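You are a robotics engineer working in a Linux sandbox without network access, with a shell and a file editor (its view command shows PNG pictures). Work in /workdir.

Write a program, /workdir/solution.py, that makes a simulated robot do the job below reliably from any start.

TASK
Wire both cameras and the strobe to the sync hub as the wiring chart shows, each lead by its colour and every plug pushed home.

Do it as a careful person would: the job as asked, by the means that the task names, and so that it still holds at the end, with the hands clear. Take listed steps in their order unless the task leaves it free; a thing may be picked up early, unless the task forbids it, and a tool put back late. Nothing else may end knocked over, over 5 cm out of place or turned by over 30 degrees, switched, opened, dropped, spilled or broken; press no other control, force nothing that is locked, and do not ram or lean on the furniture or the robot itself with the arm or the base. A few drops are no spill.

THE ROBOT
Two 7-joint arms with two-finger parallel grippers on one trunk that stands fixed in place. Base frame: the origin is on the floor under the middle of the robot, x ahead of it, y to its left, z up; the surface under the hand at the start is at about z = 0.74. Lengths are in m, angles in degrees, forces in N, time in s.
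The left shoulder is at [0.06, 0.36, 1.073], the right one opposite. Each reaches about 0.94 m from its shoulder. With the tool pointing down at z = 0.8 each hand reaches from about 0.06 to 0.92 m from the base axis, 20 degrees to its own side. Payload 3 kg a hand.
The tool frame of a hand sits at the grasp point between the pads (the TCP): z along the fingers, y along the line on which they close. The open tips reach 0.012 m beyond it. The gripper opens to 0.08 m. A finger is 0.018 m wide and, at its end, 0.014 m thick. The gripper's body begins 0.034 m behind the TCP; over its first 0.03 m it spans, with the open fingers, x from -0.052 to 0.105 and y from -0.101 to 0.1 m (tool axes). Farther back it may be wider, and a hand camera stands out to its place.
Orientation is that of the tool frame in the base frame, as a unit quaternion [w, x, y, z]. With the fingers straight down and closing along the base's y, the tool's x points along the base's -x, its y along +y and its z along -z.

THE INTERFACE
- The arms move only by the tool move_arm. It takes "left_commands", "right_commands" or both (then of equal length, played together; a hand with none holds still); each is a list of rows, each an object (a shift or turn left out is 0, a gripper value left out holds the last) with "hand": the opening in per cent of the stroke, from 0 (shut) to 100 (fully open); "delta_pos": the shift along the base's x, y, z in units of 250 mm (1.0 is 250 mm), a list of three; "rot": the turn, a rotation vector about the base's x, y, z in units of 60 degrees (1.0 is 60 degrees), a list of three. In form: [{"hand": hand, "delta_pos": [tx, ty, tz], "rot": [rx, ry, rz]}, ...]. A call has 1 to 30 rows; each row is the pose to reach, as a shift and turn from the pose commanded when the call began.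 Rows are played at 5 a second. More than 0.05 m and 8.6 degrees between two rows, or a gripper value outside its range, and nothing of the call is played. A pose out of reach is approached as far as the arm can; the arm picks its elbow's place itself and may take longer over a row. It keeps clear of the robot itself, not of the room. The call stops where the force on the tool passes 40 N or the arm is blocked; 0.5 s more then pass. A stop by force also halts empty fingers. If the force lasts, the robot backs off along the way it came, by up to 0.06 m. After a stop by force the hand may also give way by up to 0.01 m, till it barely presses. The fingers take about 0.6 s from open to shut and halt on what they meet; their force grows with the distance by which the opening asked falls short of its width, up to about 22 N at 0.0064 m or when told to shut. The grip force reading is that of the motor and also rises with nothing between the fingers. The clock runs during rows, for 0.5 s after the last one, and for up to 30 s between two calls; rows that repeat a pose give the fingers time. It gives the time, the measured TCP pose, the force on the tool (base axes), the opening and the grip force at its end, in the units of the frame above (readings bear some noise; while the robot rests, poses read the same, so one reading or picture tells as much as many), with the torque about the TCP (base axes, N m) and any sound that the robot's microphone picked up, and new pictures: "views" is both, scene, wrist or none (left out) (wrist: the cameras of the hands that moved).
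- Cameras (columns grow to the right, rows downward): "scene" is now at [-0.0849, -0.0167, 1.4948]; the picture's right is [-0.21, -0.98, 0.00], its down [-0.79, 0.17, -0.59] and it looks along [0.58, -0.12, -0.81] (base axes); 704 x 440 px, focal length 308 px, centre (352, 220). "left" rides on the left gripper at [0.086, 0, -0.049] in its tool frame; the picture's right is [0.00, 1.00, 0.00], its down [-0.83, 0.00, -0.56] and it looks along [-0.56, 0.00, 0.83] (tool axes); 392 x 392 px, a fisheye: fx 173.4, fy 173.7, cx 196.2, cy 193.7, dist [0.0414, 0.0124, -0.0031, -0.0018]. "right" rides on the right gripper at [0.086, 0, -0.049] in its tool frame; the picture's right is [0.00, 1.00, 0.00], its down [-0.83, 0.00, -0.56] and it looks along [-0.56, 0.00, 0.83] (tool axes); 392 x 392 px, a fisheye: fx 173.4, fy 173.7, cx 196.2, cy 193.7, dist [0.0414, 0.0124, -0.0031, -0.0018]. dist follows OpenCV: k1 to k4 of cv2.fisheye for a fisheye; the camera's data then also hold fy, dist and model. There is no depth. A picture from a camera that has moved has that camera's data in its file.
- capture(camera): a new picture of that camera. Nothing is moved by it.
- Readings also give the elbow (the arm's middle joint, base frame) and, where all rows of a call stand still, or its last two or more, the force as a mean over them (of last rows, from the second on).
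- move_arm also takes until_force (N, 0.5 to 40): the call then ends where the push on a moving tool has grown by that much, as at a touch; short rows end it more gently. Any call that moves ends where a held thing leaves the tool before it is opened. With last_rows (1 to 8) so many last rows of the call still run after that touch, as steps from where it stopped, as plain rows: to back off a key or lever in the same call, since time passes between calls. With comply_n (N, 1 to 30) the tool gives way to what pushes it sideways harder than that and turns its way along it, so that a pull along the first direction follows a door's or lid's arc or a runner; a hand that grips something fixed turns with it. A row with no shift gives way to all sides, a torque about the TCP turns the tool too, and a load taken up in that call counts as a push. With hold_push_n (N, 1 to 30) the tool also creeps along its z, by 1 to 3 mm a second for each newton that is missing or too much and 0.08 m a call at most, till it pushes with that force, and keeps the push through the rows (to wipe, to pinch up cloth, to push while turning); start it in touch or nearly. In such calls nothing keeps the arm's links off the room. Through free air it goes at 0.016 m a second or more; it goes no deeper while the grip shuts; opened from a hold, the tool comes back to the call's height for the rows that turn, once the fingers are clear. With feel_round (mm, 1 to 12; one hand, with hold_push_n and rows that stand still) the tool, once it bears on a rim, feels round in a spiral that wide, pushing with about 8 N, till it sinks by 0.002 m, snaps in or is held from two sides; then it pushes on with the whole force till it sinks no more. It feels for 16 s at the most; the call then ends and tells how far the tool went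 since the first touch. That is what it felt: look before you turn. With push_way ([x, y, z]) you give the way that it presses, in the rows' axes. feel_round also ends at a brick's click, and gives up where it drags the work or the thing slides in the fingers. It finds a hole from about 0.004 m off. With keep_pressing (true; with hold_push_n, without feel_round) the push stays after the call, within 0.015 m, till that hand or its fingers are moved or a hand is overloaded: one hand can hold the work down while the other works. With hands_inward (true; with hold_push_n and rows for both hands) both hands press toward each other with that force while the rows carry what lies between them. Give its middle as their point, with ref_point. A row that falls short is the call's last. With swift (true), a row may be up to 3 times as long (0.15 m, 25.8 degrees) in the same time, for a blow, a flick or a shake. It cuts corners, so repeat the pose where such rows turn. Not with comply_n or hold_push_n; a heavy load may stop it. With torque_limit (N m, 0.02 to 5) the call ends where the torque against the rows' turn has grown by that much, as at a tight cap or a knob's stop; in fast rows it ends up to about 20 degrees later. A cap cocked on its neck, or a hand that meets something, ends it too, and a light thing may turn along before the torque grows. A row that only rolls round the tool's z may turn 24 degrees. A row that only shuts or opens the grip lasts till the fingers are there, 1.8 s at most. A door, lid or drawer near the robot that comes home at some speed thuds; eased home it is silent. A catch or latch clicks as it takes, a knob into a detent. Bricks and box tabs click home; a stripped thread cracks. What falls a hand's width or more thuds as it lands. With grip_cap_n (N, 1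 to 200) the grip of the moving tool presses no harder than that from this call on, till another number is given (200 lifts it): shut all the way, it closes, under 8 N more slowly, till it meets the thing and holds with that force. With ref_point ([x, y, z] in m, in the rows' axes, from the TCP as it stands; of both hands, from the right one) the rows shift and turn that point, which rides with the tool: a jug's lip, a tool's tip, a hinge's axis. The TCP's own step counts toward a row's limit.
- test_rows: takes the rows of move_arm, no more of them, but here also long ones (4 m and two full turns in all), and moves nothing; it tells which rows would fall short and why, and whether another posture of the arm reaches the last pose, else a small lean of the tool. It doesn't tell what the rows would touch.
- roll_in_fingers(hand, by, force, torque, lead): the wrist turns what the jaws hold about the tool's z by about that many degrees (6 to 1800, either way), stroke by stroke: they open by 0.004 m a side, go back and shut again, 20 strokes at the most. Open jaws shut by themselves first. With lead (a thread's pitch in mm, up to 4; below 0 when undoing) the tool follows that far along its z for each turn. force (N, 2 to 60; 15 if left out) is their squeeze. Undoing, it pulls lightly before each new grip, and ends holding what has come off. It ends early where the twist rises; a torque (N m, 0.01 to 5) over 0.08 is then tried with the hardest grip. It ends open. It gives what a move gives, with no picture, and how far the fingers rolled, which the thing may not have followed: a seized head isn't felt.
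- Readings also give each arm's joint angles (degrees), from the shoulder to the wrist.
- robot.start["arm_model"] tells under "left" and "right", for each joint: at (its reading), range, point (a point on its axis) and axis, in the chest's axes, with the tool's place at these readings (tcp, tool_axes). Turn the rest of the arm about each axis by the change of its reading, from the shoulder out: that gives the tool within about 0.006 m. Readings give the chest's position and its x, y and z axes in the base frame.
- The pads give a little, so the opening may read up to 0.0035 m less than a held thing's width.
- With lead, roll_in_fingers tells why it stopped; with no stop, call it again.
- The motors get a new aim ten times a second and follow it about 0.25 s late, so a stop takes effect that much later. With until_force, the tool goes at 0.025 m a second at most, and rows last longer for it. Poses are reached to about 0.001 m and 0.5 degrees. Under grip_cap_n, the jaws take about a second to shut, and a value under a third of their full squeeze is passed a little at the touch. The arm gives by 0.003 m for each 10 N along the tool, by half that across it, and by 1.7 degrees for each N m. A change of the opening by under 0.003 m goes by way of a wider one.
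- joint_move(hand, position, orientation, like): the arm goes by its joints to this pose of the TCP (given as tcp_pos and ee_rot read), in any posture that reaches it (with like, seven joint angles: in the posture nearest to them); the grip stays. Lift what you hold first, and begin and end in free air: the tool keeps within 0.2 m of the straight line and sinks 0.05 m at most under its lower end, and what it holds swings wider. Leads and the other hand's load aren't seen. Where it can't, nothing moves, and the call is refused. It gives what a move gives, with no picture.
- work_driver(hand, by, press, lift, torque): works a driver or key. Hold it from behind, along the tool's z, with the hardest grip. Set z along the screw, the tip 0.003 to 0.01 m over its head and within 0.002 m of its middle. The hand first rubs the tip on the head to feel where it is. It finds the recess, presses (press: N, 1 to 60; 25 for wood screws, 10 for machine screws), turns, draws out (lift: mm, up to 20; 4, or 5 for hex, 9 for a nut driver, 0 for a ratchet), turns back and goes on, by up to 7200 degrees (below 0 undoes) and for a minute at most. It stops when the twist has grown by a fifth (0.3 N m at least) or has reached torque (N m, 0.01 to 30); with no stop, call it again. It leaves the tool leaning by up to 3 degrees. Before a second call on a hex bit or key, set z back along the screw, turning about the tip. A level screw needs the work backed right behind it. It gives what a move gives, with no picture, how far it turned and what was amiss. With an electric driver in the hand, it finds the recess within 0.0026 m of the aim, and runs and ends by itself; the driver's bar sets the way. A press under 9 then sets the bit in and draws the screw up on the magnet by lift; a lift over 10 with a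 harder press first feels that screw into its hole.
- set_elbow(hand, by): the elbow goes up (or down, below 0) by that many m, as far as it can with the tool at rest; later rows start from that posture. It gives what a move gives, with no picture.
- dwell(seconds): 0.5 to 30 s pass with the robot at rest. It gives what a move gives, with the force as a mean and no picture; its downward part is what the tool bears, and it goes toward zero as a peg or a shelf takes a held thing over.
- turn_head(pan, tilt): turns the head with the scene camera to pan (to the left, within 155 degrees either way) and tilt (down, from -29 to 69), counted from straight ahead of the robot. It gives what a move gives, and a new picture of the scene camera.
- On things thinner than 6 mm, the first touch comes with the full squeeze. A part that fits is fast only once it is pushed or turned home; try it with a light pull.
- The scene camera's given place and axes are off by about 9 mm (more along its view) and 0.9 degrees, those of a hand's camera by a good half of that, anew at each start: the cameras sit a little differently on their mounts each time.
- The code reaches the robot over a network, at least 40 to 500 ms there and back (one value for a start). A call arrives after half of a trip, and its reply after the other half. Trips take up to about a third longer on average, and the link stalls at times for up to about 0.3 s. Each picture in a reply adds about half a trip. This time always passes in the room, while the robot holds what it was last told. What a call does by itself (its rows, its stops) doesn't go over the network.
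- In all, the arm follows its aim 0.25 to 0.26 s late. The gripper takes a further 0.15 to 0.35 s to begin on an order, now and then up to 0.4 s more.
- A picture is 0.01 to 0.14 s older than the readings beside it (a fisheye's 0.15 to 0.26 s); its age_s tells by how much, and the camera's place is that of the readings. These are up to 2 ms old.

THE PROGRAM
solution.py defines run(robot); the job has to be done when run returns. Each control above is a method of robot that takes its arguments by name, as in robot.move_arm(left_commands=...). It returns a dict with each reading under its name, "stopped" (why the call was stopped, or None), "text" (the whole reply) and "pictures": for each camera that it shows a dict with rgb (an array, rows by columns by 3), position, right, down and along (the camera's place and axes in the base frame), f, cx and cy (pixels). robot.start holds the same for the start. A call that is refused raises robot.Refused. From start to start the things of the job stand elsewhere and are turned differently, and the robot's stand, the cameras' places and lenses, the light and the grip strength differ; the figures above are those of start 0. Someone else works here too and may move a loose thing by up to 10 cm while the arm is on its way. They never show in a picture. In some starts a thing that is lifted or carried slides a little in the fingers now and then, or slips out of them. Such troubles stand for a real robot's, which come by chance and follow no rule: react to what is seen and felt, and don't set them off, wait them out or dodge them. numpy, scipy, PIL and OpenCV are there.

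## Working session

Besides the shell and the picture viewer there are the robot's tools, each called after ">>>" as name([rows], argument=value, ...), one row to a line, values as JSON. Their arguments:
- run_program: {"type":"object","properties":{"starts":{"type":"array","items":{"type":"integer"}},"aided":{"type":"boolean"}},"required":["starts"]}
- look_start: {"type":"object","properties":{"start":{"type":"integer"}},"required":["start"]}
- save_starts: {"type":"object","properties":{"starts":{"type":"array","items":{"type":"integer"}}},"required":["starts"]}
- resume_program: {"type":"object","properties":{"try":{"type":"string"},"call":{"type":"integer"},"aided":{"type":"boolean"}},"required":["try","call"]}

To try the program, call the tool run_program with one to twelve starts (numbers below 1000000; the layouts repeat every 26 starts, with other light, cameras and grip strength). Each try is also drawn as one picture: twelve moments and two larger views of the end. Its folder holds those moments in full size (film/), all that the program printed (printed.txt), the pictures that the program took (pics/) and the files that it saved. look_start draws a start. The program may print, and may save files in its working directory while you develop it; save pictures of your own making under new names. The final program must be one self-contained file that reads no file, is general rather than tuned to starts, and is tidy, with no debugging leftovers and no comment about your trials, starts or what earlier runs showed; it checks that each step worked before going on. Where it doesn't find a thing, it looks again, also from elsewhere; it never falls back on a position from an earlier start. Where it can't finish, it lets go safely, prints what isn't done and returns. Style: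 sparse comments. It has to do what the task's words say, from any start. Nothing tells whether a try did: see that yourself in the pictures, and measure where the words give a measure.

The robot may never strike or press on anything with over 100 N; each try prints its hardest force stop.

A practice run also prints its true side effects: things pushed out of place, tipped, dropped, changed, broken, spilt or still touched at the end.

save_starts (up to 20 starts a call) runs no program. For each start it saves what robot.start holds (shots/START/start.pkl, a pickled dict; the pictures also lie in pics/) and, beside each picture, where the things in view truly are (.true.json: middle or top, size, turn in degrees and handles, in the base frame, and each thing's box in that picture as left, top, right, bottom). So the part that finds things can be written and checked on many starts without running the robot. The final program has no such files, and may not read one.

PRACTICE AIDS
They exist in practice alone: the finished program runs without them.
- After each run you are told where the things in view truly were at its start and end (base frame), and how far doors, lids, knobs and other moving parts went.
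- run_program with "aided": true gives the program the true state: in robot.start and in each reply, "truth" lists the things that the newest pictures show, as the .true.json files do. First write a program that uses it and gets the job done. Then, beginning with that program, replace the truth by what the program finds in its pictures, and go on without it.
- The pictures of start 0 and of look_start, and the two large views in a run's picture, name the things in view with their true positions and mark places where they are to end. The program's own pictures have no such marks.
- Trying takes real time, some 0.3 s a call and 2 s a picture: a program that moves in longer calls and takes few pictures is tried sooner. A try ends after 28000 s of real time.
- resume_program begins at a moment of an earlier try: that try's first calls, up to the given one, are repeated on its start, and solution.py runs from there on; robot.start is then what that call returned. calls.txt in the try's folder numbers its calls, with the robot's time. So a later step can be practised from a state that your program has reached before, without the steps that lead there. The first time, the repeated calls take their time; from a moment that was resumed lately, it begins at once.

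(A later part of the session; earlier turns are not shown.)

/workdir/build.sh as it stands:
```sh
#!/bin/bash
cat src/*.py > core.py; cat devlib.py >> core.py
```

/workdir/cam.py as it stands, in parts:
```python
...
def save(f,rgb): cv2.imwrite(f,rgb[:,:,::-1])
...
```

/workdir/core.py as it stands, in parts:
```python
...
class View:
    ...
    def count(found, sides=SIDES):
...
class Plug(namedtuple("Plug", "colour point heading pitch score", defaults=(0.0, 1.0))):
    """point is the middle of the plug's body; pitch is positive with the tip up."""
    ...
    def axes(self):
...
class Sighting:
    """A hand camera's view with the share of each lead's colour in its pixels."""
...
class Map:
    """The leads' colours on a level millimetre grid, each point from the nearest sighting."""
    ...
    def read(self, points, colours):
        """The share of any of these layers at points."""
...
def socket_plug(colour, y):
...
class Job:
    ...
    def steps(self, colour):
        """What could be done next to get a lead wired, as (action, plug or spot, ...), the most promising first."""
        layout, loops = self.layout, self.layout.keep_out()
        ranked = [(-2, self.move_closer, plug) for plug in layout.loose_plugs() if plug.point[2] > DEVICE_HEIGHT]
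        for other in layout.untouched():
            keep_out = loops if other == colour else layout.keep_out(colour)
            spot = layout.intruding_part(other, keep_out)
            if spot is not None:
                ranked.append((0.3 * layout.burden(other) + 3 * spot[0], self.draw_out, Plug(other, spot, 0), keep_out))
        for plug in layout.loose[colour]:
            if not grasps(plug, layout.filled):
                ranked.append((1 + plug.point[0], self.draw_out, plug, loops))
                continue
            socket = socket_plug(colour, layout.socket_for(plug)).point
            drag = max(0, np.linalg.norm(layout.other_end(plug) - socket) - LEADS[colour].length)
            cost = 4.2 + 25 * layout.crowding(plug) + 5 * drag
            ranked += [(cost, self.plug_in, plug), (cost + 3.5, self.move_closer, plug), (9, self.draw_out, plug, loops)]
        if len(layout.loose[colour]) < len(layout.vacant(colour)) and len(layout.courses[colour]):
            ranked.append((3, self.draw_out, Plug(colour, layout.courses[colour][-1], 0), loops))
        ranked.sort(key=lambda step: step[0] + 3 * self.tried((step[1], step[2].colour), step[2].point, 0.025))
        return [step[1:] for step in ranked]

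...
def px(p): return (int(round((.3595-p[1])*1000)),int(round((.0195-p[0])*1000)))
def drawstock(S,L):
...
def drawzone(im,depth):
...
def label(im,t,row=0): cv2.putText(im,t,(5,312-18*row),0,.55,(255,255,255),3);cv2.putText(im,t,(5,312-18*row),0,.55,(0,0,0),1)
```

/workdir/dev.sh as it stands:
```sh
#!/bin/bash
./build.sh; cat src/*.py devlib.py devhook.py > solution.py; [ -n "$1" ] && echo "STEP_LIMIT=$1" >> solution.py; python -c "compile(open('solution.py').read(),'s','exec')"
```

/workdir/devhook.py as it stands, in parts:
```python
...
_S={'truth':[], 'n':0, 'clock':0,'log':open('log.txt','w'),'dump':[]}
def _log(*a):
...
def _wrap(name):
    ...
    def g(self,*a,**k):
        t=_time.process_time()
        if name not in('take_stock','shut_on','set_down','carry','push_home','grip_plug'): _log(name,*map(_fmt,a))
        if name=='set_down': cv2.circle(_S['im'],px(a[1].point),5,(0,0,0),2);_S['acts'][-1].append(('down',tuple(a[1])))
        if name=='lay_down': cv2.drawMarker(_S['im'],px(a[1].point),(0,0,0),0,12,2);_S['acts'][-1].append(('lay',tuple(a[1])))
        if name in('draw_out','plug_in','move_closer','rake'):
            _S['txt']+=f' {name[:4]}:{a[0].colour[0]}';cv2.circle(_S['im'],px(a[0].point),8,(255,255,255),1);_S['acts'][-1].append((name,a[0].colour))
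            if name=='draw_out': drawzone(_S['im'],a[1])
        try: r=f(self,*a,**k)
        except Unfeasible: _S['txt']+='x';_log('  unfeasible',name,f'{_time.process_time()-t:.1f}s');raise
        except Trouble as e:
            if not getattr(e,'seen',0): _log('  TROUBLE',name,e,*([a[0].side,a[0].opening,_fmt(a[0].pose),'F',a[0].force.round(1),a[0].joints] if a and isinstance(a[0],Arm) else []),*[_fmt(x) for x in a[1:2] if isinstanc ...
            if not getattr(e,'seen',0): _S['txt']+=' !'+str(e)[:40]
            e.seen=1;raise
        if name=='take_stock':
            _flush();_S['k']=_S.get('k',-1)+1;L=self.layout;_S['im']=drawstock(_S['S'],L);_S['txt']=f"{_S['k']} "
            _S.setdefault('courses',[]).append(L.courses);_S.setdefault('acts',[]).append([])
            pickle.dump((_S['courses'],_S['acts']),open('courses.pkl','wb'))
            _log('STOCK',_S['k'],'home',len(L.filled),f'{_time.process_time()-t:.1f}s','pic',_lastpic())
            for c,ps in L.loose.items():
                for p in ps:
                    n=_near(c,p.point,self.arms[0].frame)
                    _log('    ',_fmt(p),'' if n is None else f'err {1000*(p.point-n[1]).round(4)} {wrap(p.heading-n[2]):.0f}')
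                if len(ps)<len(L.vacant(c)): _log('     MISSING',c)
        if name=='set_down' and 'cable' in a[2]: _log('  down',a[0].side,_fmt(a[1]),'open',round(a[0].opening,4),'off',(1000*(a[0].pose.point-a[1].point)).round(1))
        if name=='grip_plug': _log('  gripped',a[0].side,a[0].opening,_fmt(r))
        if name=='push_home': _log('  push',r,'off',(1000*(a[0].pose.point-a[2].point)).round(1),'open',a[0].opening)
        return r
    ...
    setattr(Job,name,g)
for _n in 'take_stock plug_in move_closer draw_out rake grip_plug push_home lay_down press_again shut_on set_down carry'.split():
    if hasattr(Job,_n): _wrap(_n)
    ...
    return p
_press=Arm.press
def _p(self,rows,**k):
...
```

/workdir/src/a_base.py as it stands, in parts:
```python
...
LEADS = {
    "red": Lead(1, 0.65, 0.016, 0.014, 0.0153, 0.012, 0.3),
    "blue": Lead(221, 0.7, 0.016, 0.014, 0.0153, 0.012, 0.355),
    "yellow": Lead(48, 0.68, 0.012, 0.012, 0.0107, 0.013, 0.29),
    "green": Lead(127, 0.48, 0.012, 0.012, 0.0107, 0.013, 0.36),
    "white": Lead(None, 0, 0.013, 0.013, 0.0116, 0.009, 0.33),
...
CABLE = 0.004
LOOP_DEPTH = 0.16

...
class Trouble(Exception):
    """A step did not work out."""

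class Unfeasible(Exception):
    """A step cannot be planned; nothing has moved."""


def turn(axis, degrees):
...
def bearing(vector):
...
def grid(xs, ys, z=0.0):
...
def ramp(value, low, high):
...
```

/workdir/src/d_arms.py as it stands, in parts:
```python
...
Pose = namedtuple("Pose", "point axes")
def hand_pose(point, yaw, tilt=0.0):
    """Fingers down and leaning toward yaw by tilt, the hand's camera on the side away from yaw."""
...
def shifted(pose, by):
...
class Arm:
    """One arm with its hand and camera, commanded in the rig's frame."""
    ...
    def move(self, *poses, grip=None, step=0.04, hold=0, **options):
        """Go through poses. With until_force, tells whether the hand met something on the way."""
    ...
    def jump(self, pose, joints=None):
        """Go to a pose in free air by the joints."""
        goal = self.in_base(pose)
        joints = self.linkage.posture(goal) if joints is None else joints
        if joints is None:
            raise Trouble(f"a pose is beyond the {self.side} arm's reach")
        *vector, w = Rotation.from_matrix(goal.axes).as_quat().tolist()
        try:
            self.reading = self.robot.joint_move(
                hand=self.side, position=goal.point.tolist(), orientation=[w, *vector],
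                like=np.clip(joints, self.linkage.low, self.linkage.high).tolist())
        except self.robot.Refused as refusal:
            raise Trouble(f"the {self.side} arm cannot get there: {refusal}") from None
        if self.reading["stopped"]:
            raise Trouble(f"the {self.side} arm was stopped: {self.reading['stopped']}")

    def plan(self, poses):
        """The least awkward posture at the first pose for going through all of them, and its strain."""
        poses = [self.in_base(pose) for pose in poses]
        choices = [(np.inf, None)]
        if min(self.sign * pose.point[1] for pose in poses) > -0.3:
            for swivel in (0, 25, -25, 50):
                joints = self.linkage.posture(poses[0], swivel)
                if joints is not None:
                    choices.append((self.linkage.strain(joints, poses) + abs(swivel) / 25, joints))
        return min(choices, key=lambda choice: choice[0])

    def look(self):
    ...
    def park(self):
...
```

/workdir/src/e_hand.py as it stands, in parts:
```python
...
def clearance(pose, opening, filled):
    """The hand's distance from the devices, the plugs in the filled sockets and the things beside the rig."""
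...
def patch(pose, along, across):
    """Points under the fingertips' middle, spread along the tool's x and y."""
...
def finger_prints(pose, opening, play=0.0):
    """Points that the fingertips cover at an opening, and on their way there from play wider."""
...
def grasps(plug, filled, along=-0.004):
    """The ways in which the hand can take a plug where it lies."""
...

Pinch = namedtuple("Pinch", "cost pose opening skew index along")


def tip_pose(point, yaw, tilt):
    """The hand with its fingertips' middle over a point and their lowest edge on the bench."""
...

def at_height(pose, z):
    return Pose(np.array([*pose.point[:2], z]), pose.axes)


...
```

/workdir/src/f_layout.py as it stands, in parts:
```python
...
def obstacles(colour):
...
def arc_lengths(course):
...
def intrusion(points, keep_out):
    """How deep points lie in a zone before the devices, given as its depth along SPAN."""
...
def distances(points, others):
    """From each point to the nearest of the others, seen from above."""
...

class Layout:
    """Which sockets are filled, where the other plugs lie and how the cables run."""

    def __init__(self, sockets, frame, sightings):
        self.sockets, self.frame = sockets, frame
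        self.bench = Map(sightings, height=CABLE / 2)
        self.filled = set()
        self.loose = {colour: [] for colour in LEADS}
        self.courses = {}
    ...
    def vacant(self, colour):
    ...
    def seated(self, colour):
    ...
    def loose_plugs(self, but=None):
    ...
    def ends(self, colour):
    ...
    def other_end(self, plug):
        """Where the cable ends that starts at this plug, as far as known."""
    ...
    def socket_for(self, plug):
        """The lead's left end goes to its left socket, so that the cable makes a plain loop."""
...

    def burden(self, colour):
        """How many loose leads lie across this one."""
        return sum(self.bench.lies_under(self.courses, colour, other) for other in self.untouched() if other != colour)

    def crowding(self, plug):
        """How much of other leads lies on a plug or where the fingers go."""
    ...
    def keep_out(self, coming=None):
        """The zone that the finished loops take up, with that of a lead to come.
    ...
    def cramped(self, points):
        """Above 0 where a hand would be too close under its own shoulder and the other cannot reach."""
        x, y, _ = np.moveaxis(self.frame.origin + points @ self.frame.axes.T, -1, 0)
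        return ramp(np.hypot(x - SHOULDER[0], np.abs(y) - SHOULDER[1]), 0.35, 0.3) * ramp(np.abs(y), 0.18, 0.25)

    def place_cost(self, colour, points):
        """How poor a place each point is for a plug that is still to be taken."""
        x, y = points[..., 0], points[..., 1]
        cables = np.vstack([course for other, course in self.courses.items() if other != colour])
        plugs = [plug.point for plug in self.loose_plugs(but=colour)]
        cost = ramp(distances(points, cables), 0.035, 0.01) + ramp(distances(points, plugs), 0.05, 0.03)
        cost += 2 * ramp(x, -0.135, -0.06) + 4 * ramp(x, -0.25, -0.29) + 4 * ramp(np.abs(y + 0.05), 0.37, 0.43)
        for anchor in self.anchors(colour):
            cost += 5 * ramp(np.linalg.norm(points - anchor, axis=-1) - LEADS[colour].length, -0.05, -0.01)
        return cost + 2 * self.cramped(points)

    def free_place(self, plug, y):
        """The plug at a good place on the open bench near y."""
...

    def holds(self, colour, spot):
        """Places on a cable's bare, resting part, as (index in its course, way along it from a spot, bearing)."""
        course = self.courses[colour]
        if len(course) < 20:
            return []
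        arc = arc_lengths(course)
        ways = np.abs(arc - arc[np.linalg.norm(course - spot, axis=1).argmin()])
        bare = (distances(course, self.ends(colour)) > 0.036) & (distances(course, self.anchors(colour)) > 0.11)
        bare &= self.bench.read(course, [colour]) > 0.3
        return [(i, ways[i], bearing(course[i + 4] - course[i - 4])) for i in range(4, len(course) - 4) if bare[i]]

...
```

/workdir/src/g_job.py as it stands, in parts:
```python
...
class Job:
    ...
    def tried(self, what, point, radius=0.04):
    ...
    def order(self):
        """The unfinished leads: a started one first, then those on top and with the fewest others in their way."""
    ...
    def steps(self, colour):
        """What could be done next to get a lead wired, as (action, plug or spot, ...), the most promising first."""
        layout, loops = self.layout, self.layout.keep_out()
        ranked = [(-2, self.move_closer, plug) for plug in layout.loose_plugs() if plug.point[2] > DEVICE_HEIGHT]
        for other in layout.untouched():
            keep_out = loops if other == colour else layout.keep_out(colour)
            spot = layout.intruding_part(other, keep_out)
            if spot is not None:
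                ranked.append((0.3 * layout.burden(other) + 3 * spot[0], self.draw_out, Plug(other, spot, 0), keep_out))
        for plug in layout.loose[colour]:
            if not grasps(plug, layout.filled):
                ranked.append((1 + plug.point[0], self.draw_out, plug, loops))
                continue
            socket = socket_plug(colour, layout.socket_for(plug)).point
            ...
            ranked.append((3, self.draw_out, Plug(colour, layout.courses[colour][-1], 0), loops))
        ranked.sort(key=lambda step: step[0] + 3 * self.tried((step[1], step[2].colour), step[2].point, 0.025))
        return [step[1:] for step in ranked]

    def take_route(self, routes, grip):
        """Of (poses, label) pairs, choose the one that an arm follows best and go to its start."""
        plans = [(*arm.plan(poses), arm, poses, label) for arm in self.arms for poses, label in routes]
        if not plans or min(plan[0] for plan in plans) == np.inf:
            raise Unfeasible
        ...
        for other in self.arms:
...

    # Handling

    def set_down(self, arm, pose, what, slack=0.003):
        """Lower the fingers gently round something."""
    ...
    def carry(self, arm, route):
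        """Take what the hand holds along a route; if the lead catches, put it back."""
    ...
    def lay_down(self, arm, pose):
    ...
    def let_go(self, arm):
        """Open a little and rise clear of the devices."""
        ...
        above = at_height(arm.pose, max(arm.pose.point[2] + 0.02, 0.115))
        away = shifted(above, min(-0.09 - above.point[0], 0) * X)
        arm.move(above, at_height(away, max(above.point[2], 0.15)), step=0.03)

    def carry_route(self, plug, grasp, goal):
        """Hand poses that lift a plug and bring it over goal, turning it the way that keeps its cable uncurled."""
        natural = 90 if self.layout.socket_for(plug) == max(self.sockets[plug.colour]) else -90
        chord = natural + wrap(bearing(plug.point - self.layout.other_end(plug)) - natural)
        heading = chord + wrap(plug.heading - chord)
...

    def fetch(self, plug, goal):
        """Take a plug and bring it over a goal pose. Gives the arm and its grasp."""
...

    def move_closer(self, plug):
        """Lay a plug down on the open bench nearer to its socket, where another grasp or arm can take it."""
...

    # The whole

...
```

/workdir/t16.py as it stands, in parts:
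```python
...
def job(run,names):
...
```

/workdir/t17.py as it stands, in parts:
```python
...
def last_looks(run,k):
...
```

View /workdir/v/a.png

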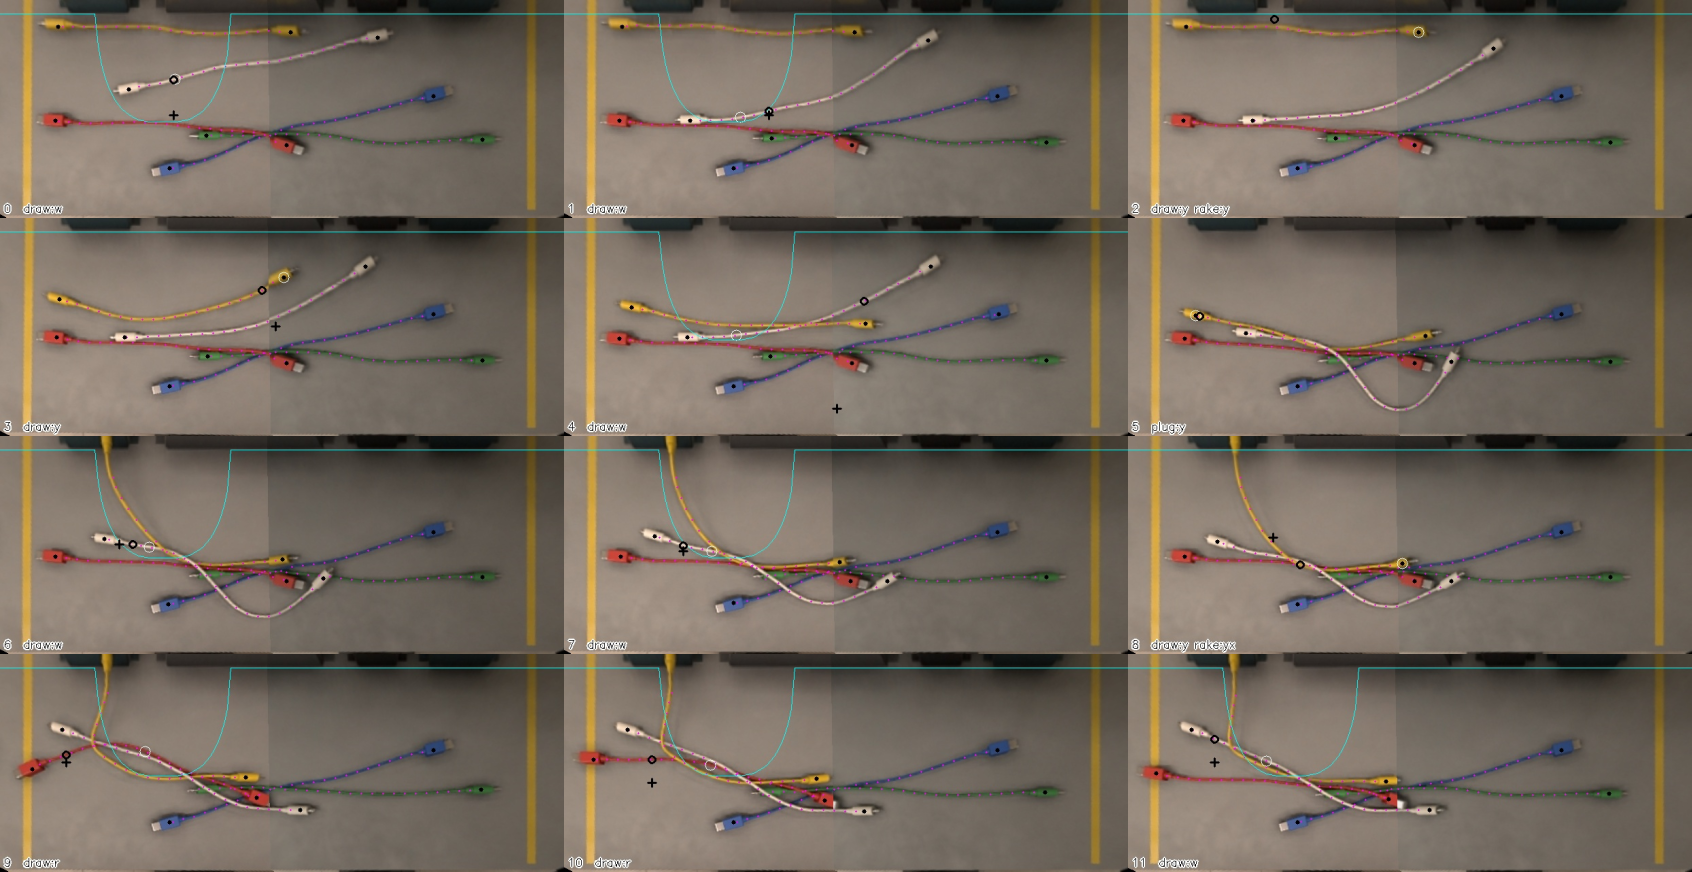

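View /workdir/v/b.png

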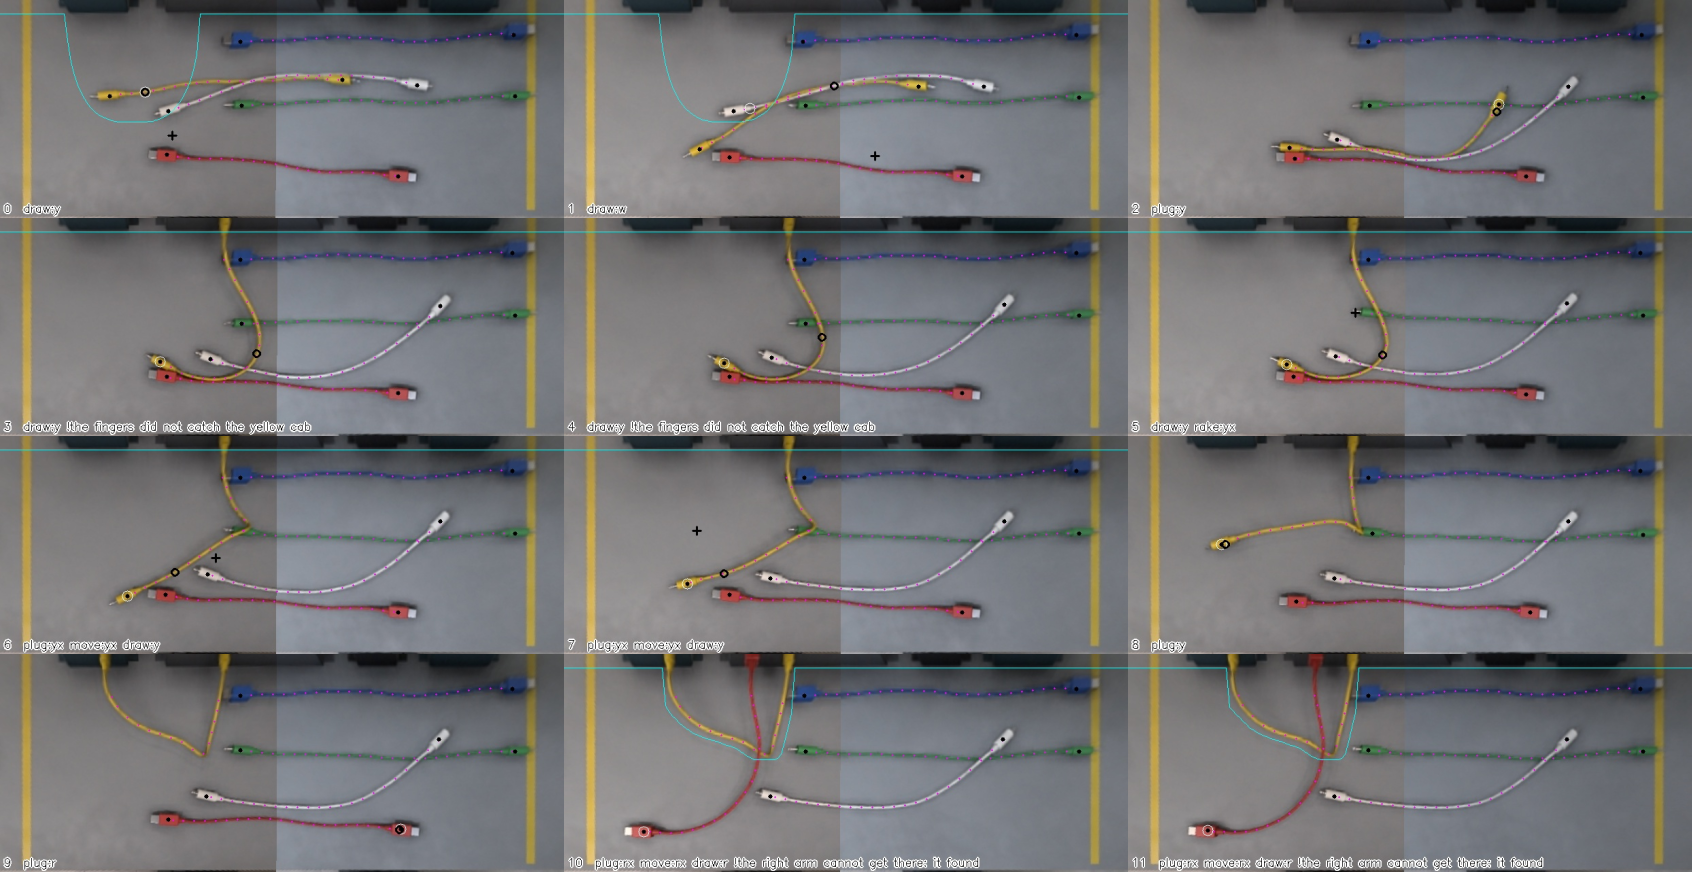

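```bash
cd /workdir && cp -r src src_ctx4 && python - <<'EOF'
import re
def sub(path, old, new):
    s=open(path).read(); assert s.count(old)==1,(path,old,s.count(old)); open(path,'w').write(s.replace(old,new))
def between(path, a, b, new):
    s=open(path).read(); i=s.index(a); j=s.index(b,i) if b else len(s); open(path,'w').write(s[:i]+new+s[j:])

sub('src/a_base.py','LOOP_DEPTH = 0.16','LOOP_DEPTH = 0.145')
sub('src/a_base.py','''class Unfeasible(Exception):
    """A step cannot be planned; nothing has moved."""''','''class Unfeasible(Trouble):
    """No arm can carry a step out; nothing has been touched."""''')

sub('src/d_arms.py','''            raise Trouble(f"a pose is beyond the {self.side} arm's reach")''','''            raise Unfeasible(f"a pose is beyond the {self.side} arm's reach")''')
sub('src/d_arms.py','''raise Trouble(f"the {self.side} arm cannot get there: {refusal}") from None''','''raise Unfeasible(f"the {self.side} arm cannot get there: {refusal}") from None''')
sub('src/d_arms.py','for pose in poses) > -0.3:','for pose in poses) > -0.28:')

sub('src/e_hand.py','''Pinch = namedtuple("Pinch", "cost pose opening skew index along")


''','')
between('src/e_hand.py','def at_height',None,'''def pinch_pose(point, yaw, filled):
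    """The pose, opening and skew that get a cable along yaw between the fingertips most squarely, or None."""
    for skew, tilt in sorted(product(range(-60, 61, 10), (0, 14)), key=lambda slant: abs(slant[0]) + slant[1]):
        opening = (0.011 + 0.018 * abs(np.sin(np.radians(skew)))) / np.cos(np.radians(skew)) + 0.003
        pose = tip_pose(point, yaw + skew, tilt)
        if clearance(pose, opening, filled) > 0.004:
            return pose, opening, skew
    return None


def centre_on_cable(pose, colour, sighting):
    """A pinching pose moved sideways onto the cable, as a view from above it shows that."""
    offsets = np.arange(-0.02, 0.0201, 0.001)
    nearby = Map([sighting], pose.point - 0.05, pose.point + 0.05, CABLE / 2)
    shares = ndimage.gaussian_filter1d(nearby.read(patch(pose, [0.0], offsets), [colour]), 2)
    if shares.max() < 0.25:
        raise Trouble(f"the {colour} cable is not where it seemed to be")
    return shifted(pose, offsets[np.argmax(shares - 5 * np.abs(offsets))] * pose.axes[:, 1])


def at_height(pose, z):
    return Pose(np.array([*pose.point[:2], z]), pose.axes)


def hover(pose):
    """A pose above the open bench from which to go to another."""
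    return hand_pose([min(pose.point[0] + 0.06, -0.11), pose.point[1], 0.16], bearing(-pose.axes[:, 0]))
''')

sub('src/f_layout.py','''class Layout:''','''def dragged(course, index, shifts):
    """A loose cable's course after each shift of one of its points: the near parts follow, the far ones trail."""
    arc = arc_lengths(course)
    lag = 2.5 * (arc - arc[index]) ** 2 / (np.linalg.norm(shifts, axis=1, keepdims=True) + 1e-6)
    links = np.diff(course + np.maximum(1 - lag, 0)[..., None] * shifts[:, None], axis=1)
    links *= (np.diff(arc) / (np.linalg.norm(links, axis=2) + 1e-9))[..., None]
    moved = np.pad(links.cumsum(axis=1), ((0, 0), (1, 0), (0, 0)))
    return moved + (course[index] + shifts - moved[:, index])[:, None]


class Layout:''')
sub('src/f_layout.py','0.35, 0.3) * ramp(np.abs(y), 0.18, 0.25)','0.35, 0.28) * ramp(np.abs(y), 0.15, 0.22)')
sub('src/f_layout.py','''        cost += 2 * ramp(x, -0.135, -0.06) + 4 * ramp(x, -0.25, -0.29) + 4 * ramp(np.abs(y + 0.05), 0.37, 0.43)
''','''        cost += 5 * ramp(x, -0.125, 0.0) + 4 * ramp(x, -0.25, -0.29) + 4 * ramp(np.abs(y + 0.05), 0.37, 0.43)
''')
between('src/f_layout.py','    def holds(',None,'''    def strain_on_lead(self, plug):
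        """How far taking this plug to its socket first would drag the lead or, worse, shove it along."""
        if self.seated(plug.colour):
            return 0
        socket = socket_plug(plug.colour, self.socket_for(plug))
        span = np.linalg.norm(self.other_end(plug) - socket.point) / LEADS[plug.colour].length
        return max(span - 1, 0) + 6 * max(0.9 - span, 0)

    def holds(self, colour):
        """Places on a cable's bare, resting part, as (index in its course, the cable's bearing there)."""
        course = self.courses[colour]
        if len(course) < 20:
            return []
        bare = (distances(course, self.ends(colour)) > 0.036) & (distances(course, self.anchors(colour)) > 0.11)
        bare &= self.bench.read(course, [colour]) > 0.3
        return [(i, bearing(course[i + 4] - course[i - 4])) for i in range(4, len(course) - 4) if bare[i]]

    def best_move(self, spot, index, keep_out, targets=None):
        """The cost and shift of the tidiest move of a lead, held at one point, that shifts a spot and clears a zone."""
        colour, course = spot.colour, self.courses[spot.colour]
        arc, held, anchors = arc_lengths(course), course[index], self.anchors(colour)
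        if targets is None:
            targets = grid(np.arange(-0.26, -0.095, 0.01), held[1] + np.arange(-0.12, 0.121, 0.02), held[2])
        targets = np.reshape(targets, (-1, 3))
        shifts = targets - held
        moved = dragged(course, index, shifts)
        focus = np.linalg.norm(course - spot.point, axis=1).argmin()
        cost = 3 * ramp(np.linalg.norm(moved[:, focus] - course[focus], axis=1), 0.04, 0)
        cost += 4 * np.linalg.norm(shifts, axis=1) + 3 * self.cramped(targets)
        cost += self.place_cost(colour, moved[:, [-1] if anchors else [0, -1]]).sum(axis=1)
        for end in (0, -1):
            shove = np.linalg.norm(course[end] - held) - np.linalg.norm(course[end] - targets, axis=1)
            cost += 30 * np.maximum(shove, 0) * ramp(abs(arc[end] - arc[index]), 0.06, 0.2)
        for anchor in anchors:
            cost += 50 * ramp(np.linalg.norm(targets - anchor, axis=1) / arc[index], 0.9, 1.2)
        cost += self.mess(colour, moved[:, index * len(anchors)::4], keep_out)
        return cost.min(), shifts[cost.argmin()]

    def mess(self, colour, courses, keep_out):
        """How badly a cable would lie on each of several courses."""
        depths = intrusion(courses, ndimage.maximum_filter1d(keep_out + 0.025 * (keep_out > 0), 7))
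        cost = 50 * depths.max(axis=1) + 60 * depths.mean(axis=1) + 150 * np.maximum(-0.26 - courses[..., 0].min(axis=1), 0)
        cables = np.vstack([course for other, course in self.courses.items() if other != colour])
        cost += 2 * ramp(distances(courses, cables), 0.015, 0.005).mean(axis=1)
        for plug in self.loose_plugs(but=colour):
            cost += ramp(np.linalg.norm((courses - plug.point)[..., :2], axis=2).min(axis=1), 0.03, 0.012)
        return cost
''')

g='src/g_job.py'
between(g,'''        for plug in layout.loose[colour]:
            if not grasps''','''        ranked.sort(''','''        zone = 0 * loops if layout.seated(colour) else loops
        for plug in layout.loose[colour]:
            if grasps(plug, layout.filled):
                cost = 4.2 + 25 * layout.crowding(plug) + layout.strain_on_lead(plug)
                ranked += [(cost, self.plug_in, plug), (cost + 3.5, self.move_closer, plug), (9, self.draw_out, plug, zone)]
            else:
                ranked.append((1 + plug.point[0], self.draw_out, plug, zone))
        if len(layout.loose[colour]) < len(layout.vacant(colour)) and len(layout.courses[colour]):
            ranked.append((3, self.draw_out, Plug(colour, layout.courses[colour][-1], 0), zone))
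''')
between(g,'''        if not plans or min(''','''    # Handling''','''        for _, joints, arm, poses, label in sorted((plan for plan in plans if plan[0] < np.inf), key=lambda plan: plan[0]):
            with suppress(Unfeasible):
                for other in self.arms:
                    if other is not arm:
                        other.park()
                arm.jump(poses[0], joints)
                arm.grip = grip
                return arm, poses, label
        raise Unfeasible

''')
between(g,'''        away = shifted(above''','''    def carry_route''','''        arm.move(above, hover(above), step=0.03)

''')
between(g,'''    def move_closer''','''    # The whole''','''    def move_plug(self, plug, goal):
        arm, grasp = self.fetch(plug, goal)
        self.lay_down(arm, grasp.pose(goal))

    def move_closer(self, plug):
        """Lay a plug down on the open bench nearer to its socket, where another grasp or arm can take it."""
        y = self.layout.socket_for(plug)
        turned = plug._replace(heading=60.0 * self.layout.side(plug))
        for share in (1, 0.6, 0.3):
            with suppress(Unfeasible):
                return self.move_plug(plug, self.layout.free_place(turned, plug.point[1] + share * (y - plug.point[1])))
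        raise Unfeasible

    # Drawing leads out of the way

    def draw_out(self, spot, keep_out):
        """Bring a part of a lead onto the open bench, outside a zone, by whichever hold does that best."""
        options = [*self.plug_options(spot, keep_out), *self.pinch_options(spot, keep_out),
                   *self.rake_options(spot, keep_out)]
        for _, action, *details in sorted(options, key=lambda option: option[0])[:24]:
            with suppress(Unfeasible):
                return action(*details)
        raise Unfeasible

    def hold_cost(self, colour, point):
        """The drawbacks of taking hold of a lead at a point; inside a finished loop it would hook that."""
        hooking = 0 if self.layout.seated(colour) else 4 * ramp(intrusion(point, self.layout.keep_out()), 0, 0.02)
        return hooking + 3 * self.layout.cramped(point) + self.tried("hold", point, 0.02)

    def plug_options(self, spot, keep_out):
        layout, course = self.layout, self.layout.courses[spot.colour]
        for plug in layout.loose[spot.colour]:
            if len(course) > 20 and grasps(plug, layout.filled):
                cost, shift = layout.best_move(spot, np.linalg.norm(course - plug.point, axis=1).argmin(), keep_out)
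                point = (plug.point + shift) * [1, 1, 0] + LEADS[plug.colour].height / 2 * Z
                cost += 0.3 + 25 * layout.crowding(plug) + self.hold_cost(plug.colour, plug.point)
                yield cost, self.move_plug, plug, Plug(plug.colour, point, 90.0 * layout.side(plug))

    def pinch_options(self, spot, keep_out):
        layout, colour = self.layout, spot.colour
        for index, along in layout.holds(colour)[::4]:
            point = layout.courses[colour][index]
            cost, shift = layout.best_move(spot, index, keep_out)
            cost += self.hold_cost(colour, point)
            for pose, opening, skew in filter(None, [pinch_pose(point, along + flip, layout.filled) for flip in (0, 180)]):
                span = np.linspace(-1, 1, 31) * (opening / 2 + 0.016)
                clutter = layout.bench.read(patch(pose, np.linspace(-0.012, 0.012, 7), span), obstacles(colour)).mean()
                clutter += layout.bench.read(finger_prints(pose, opening + 0.002), [colour]).mean()
                down = Pose(pose.point + shift + 0.003 * Z, turn(Z, -skew) @ pose.axes)
                if clearance(down, opening, layout.filled) > 0.004:
                    yield cost + 30 * clutter + (skew / 55) ** 2, self.pinch, colour, pose, opening, down

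    def rake_options(self, spot, keep_out):
        layout, colour = self.layout, spot.colour
        for index, _ in layout.holds(colour):
            point, choices = layout.courses[colour][index], []
            for behind in (0.009, 0.011, 0.013, 0.015, 0.018):
                pose = tip_pose(point + behind * X, 0, 16)
                if point[0] > -0.07 and clearance(pose, 0, layout.filled) > 0.002:
                    room = min(clearance(shifted(pose, side * Y), 0, layout.filled) for side in (-0.005, 0.005))
                    clutter = layout.bench.read(finger_prints(pose, 0), obstacles(colour)).mean()
                    choices.append((1 + 150 * (0.018 - behind) + 200 * max(0.003 - room, 0) + 30 * clutter, pose))
            if choices:
                risk, pose = min(choices, key=lambda choice: choice[0])
                cost, shift = layout.best_move(spot, index, keep_out, grid([-0.1, -0.12, -0.14], point[1:2], point[2]))
                yield cost + risk + self.hold_cost(colour, point), self.rake, colour, pose, shift

    def pinch(self, colour, pose, opening, down):
        """Take a cable between the fingertips and lay it down elsewhere."""
        way = [shifted(pose, 0.04 * Z), Pose(down.point + 0.04 * Z, pose.axes), shifted(down, 0.04 * Z)]
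        arm, poses, _ = self.take_route([([hover(pose), at_height(pose, 0.11), pose, *way, down], None)], opening)
        self.attempts.append(("hold", pose.point))
        arm.move(poses[1], hold=2)
        centred = centre_on_cable(pose, colour, Sighting(arm.look(), self.tapes))
        self.set_down(arm, centred if clearance(centred, opening, self.layout.filled) > 0.002 else pose,
                      f"the {colour} cable", slack=0.006)
        arm.move(grip=0, hold=3)
        if not 0.001 < arm.opening < CABLE + 0.001:
            raise Trouble(f"the fingers do not hold just the {colour} cable")
        self.carry(arm, way)
        self.lay_down(arm, down)

    def rake(self, colour, pose, pull):
        """Set the shut fingertips behind a cable that runs close to the devices and pull it away from them."""
        arm, poses, _ = self.take_route([([hover(pose), at_height(pose, 0.11), pose, shifted(pose, pull)], None)], 0)
        self.attempts.append(("hold", pose.point))
        arm.move(poses[1])
        self.set_down(arm, shifted(pose, -0.0005 * Z), f"the {colour} cable", slack=0.006)
        arm.move(shifted(arm.pose, pull), step=0.01, until_force=self.snag_force)
        arm.move(shifted(arm.pose, 0.004 * X + 0.004 * Z))
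        self.let_go(arm)

''')
sub(g,'''        natural = 90 if self.layout.socket_for(plug) == max(self.sockets[plug.colour]) else -90
''','''        natural = 90 * self.layout.side(plug)
''')
sub('src/f_layout.py','''    def burden(''','''    def side(self, plug):
        """1 for a plug that goes to its lead's left socket, else -1."""
        return 1 if self.socket_for(plug) == max(self.sockets[plug.colour]) else -1

    def burden(''')

h='devhook.py'
sub(h,"""        if name in('draw_out','plug_in','move_closer','rake'):
""","""        if name in('pinch','rake','move_plug'): _S['txt']+=' '+name[0];_S['acts'][-1].append((name,))
        if name in('draw_out','plug_in','move_closer'):
""")
sub(h,"move_closer draw_out rake grip_plug","move_closer draw_out rake pinch move_plug grip_plug")
sub(h,"""        except Unfeasible: _S['txt']+='x';_log('  unfeasible',name,""","""        except Unfeasible as e: _S['txt']+='x';_log('  unfeasible',name,e,""")
sub(h,"""_press=Arm.press""","""_centre=centre_on_cable
def centre_on_cable(pose,*a):
    p=_centre(pose,*a);_log('  centred by',(1000*(p.point-pose.point)).round(1));return p
_press=Arm.press""")
EOF
./build.sh
cat > t20.py <<'EOF'
from t17 import *
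def plan(j,S,name,n=3):
    L=j.layout;im=drawstock(S,L);t=time.time();o=j.order();txt=f"{name} {''.join(c[0] for c in o)}"
    class Done(Exception): pass
    cur={}
    def tr(routes,grip):
        if min([a.plan(p)[0] for a in j.arms for p,_ in routes],default=np.inf)==np.inf: cur['x']=cur.get('x',0)+1;raise Unfeasible
        raise Done
    j.take_route=tr
    for nm in('pinch','rake','move_plug'):
        def w(*a,f=getattr(j,nm),nm=nm): cur['a']=(nm,a);return f(*a)
        setattr(j,nm,w)
    try:
        for c in o:
            for s in j.steps(c):
                cur.pop('a',0);txt+=f' {s[0].__name__[:4]}:{s[1].colour[0]}'
                try: s[0](*s[1:])
                except Unfeasible: txt+='x'
    except Done:
        cv2.circle(im,px(s[1].point),8,(255,255,255),1)
        if len(s)>2: drawzone(im,s[2])
        if 'a' in cur:
            nm,a=cur['a'];C=L.courses[s[1].colour]
            p,sh={'pinch':lambda:(a[1].point,a[3].point-a[1].point),'rake':lambda:(a[1].point,a[2]),'move_plug':lambda:(a[0].point,a[1].point-a[0].point)}[nm]()
            i=np.linalg.norm((C-p)[:,:2],axis=1).argmin();m=dragged(C,i,(sh*[1,1,0])[None])[0]
            cv2.arrowedLine(im,px(p),px(p+sh),(0,0,0),2);cv2.polylines(im,[np.int32([px(q) for q in m])],False,(0,0,0),1);txt+=' '+nm
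    txt+=f" x{cur.get('x',0)}";label(im,txt);print(txt,round(time.time()-t,1));return cv2.resize(im,None,fx=.68,fy=.68,interpolation=cv2.INTER_AREA)
def sheet3(ims):
    while len(ims)%3: ims.append(0*ims[0])
    cam.save('v/a.png',np.vstack([np.hstack(ims[i:i+3]) for i in range(0,len(ims),3)]))
if __name__=='__main__':
    ims=[]
    for a in sys.argv[1:]:
        r,s,ks=a.split(':')
        for k in ks.split(','):
            run=f'{r}_start{s}';ims.append(plan(*job(run,last_looks(run,int(k))),f'{s}/{k}'))
    sheet3(ims)
EOF
python t20.py 020:3:0,1,2,3,4,6,8 020:7:0,1,2,3,9,10 020:5:0,1,2,3,4
```

```text
3/0 ywrbg draw:w pinch x0 4.0
3/1 ywrbg draw:y rake x0 3.0
3/2 ywrbg draw:y rake x0 2.9
3/3 ywrbg draw:y pinch x0 1.8
3/4 yrwbg plug:y x0 0.6
3/6 ybwrg draw:y pinch x0 1.0
3/8 yrwgb draw:y pinch x0 0.8
7/0 rbgyw draw:y pinch x0 2.1
7/1 yrbwg plug:y x0 0.6
7/2 yrbwg plug:y x0 1.1
7/3 ybrwg draw:y pinch x0 0.9
7/9 brwg draw:g pinch x0 2.3
7/10 rbwg plug:rx move:rx draw:r pinch x4 1.2
5/0 ywbgr draw:w rake x0 3.2
5/1 ywbgr draw:w rake x0 3.2
5/2 wbyrg draw:b pinch x0 3.6
5/3 wybrg draw:b pinch x0 2.6
5/4 brywg draw:b pinch x0 2.4
```

View /workdir/v/a.png

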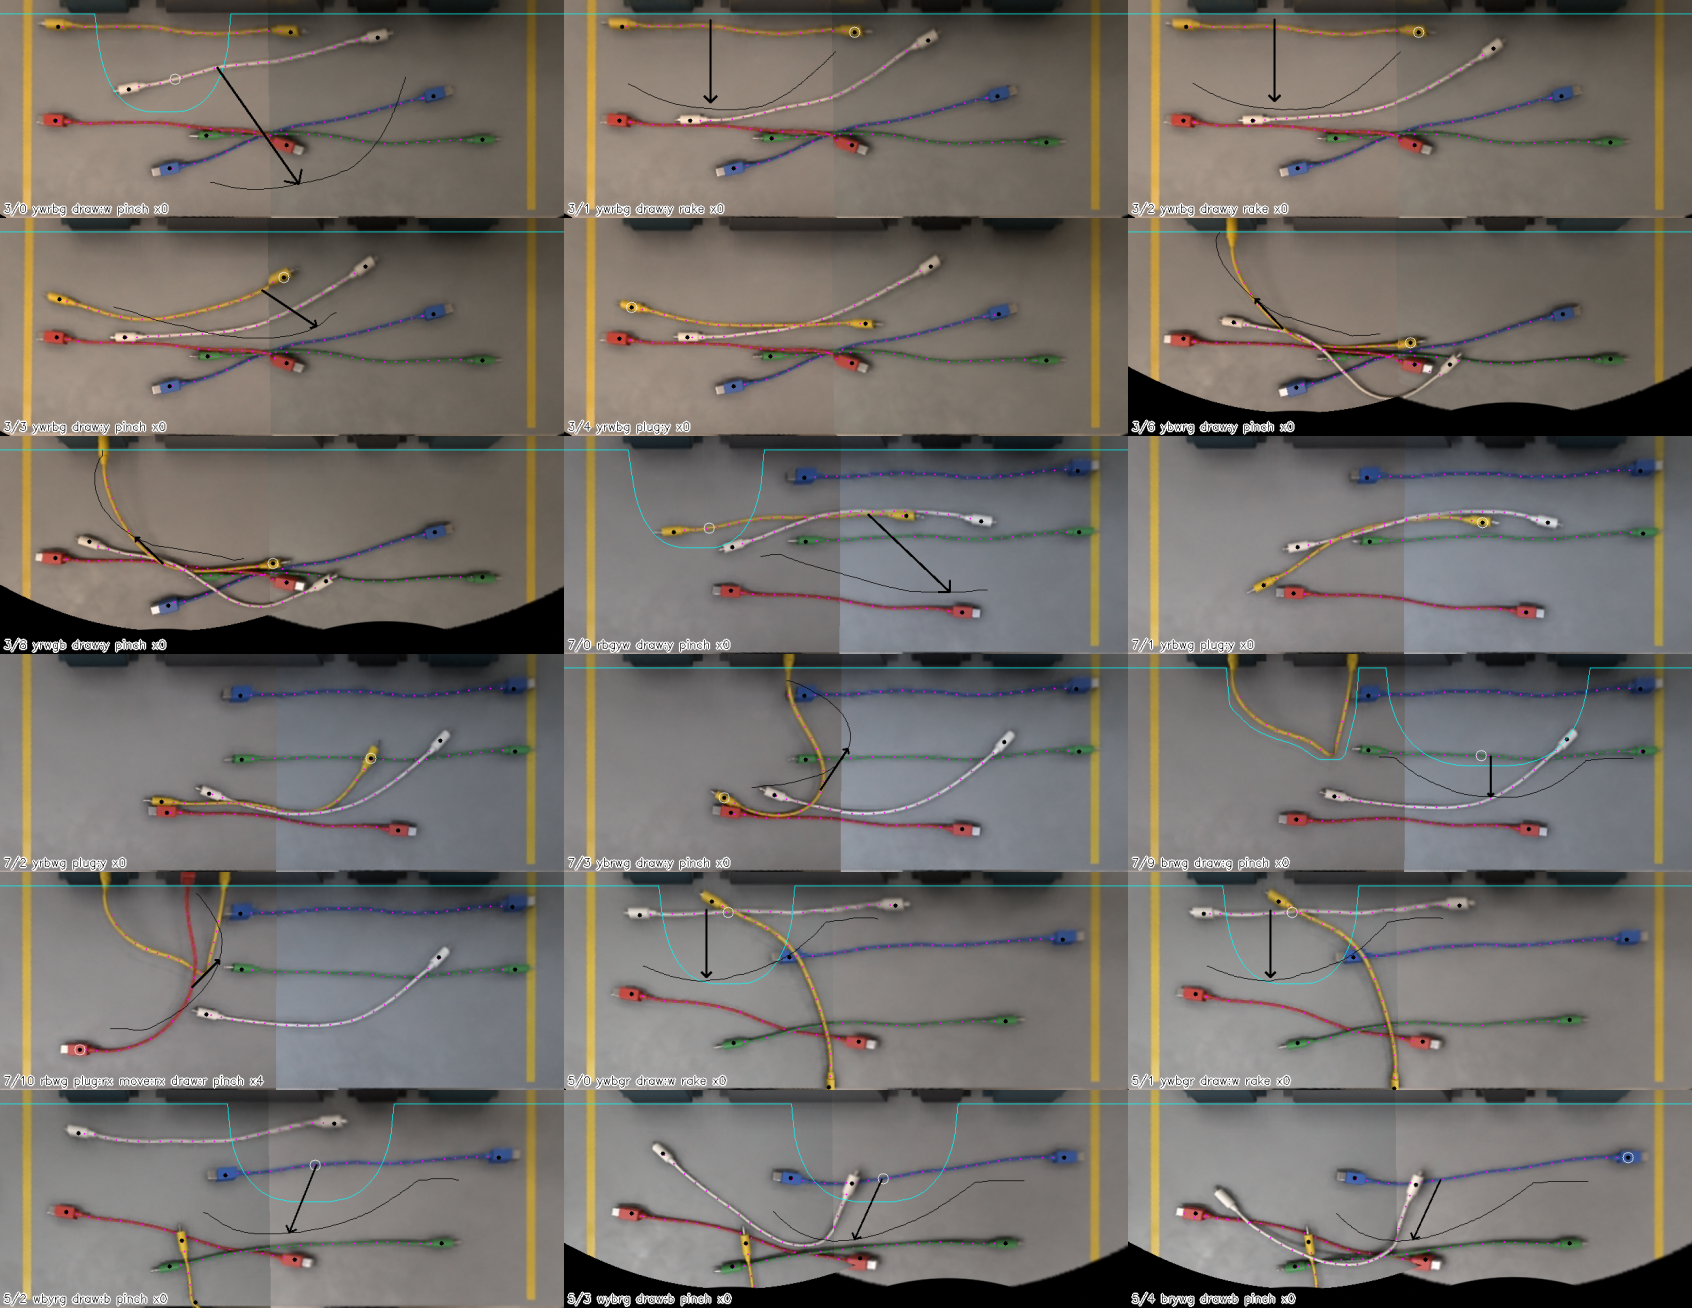

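```bash
cd /workdir && cat > ed.py <<'EOF'
def sub(path, old, new):
    s=open(path).read(); assert s.count(old)==1,(path,old,s.count(old)); open(path,'w').write(s.replace(old,new))
def between(path, a, b, new):
    s=open(path).read(); i=s.index(a); j=s.index(b,i) if b else len(s); open(path,'w').write(s[:i]+new+s[j:])
A,B,C,D,E,F,G=[f'src/{n}.py' for n in 'a_base b_rig c_leads d_arms e_hand f_layout g_job'.split()];H='devhook.py'
EOF
python - <<'EOF'
from ed import *
sub(G,'0.3 * layout.burden(other) + 3 * spot[0]','1.5 * layout.burden(other) + 3 * spot[0]')
sub(G,'cost + 30 * clutter + (skew','cost + 60 * clutter + (skew')
EOF
./build.sh; cat > t21.py <<'EOF'
from t20 import *
import glob
ims=[]
for a in ['020:7:0','020:5:0','020:12:0,1,2','020:24:0,1,2','020:18:0,1','020:22:0,1','020:17:0,1','020:3:6']:
    r,s,ks=a.split(':')
    for k in ks.split(','):
        run=f'{r}_start{s}';ims.append(plan(*job(run,last_looks(run,int(k))),f'{s}/{k}'))
sheet3(ims)
EOF
python t21.py
```

```text
7/0 rbgyw draw:y pinch x0 2.1
5/0 ywbgr draw:y pinch x0 2.5
12/0 wrgyb draw:w pinch x0 3.5
12/1 wrgyb draw:w pinch x0 3.3
12/2 wrbyg draw:w pinch x0 3.5
24/0 ybrgw draw:b pinch x0 3.3
24/1 yrwbg draw:y pinch x0 3.7
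24/2 yrwgb draw:y pinch x0 3.3
18/0 yrgwb draw:y move_plug x0 3.2
18/1 yrgwb draw:y move_plug x0 3.4
22/0 yrgbw draw:y pinch x0 3.1
22/1 byrwg draw:y pinch x0 1.6
17/0 ybrwg draw:b pinch x0 3.0Traceback (most recent call last):
  File "/workdir/t21.py", line 7, in <module>
    run=f'{r}_start{s}';ims.append(plan(*job(run,last_looks(run,int(k))),f'{s}/{k}'))
                                         ~~~^^^^^^^^^^^^^^^^^^^^^^^^^^^^
  File "/workdir/t16.py", line 14, in job
    f,m,t=cal(run);S=[Sighting(view(run,n),t) for n in names];return mkjob(S,f),S
                               ~~~~^^^^^^^
  File "/workdir/ld.py", line 8, in view
    f,m,t=cal(run);return View(pic(run,name),f,m[name.split('_')[1]])
                               ~~~^^^^^^^^^^
  File "/workdir/ld.py", line 6, in pic
    j=json.load(open(f'runs/{run}/pics/{name}.json'));j['rgb']=cv2.imread(f'runs/{run}/pics/{name}.png')[...,::-1].copy();return j
                ~~~~^^^^^^^^^^^^^^^^^^^^^^^^^^^^^^^^
FileNotFoundError: [Errno 2] No such file or directory: 'runs/020_start17/pics/059_left.json'
```

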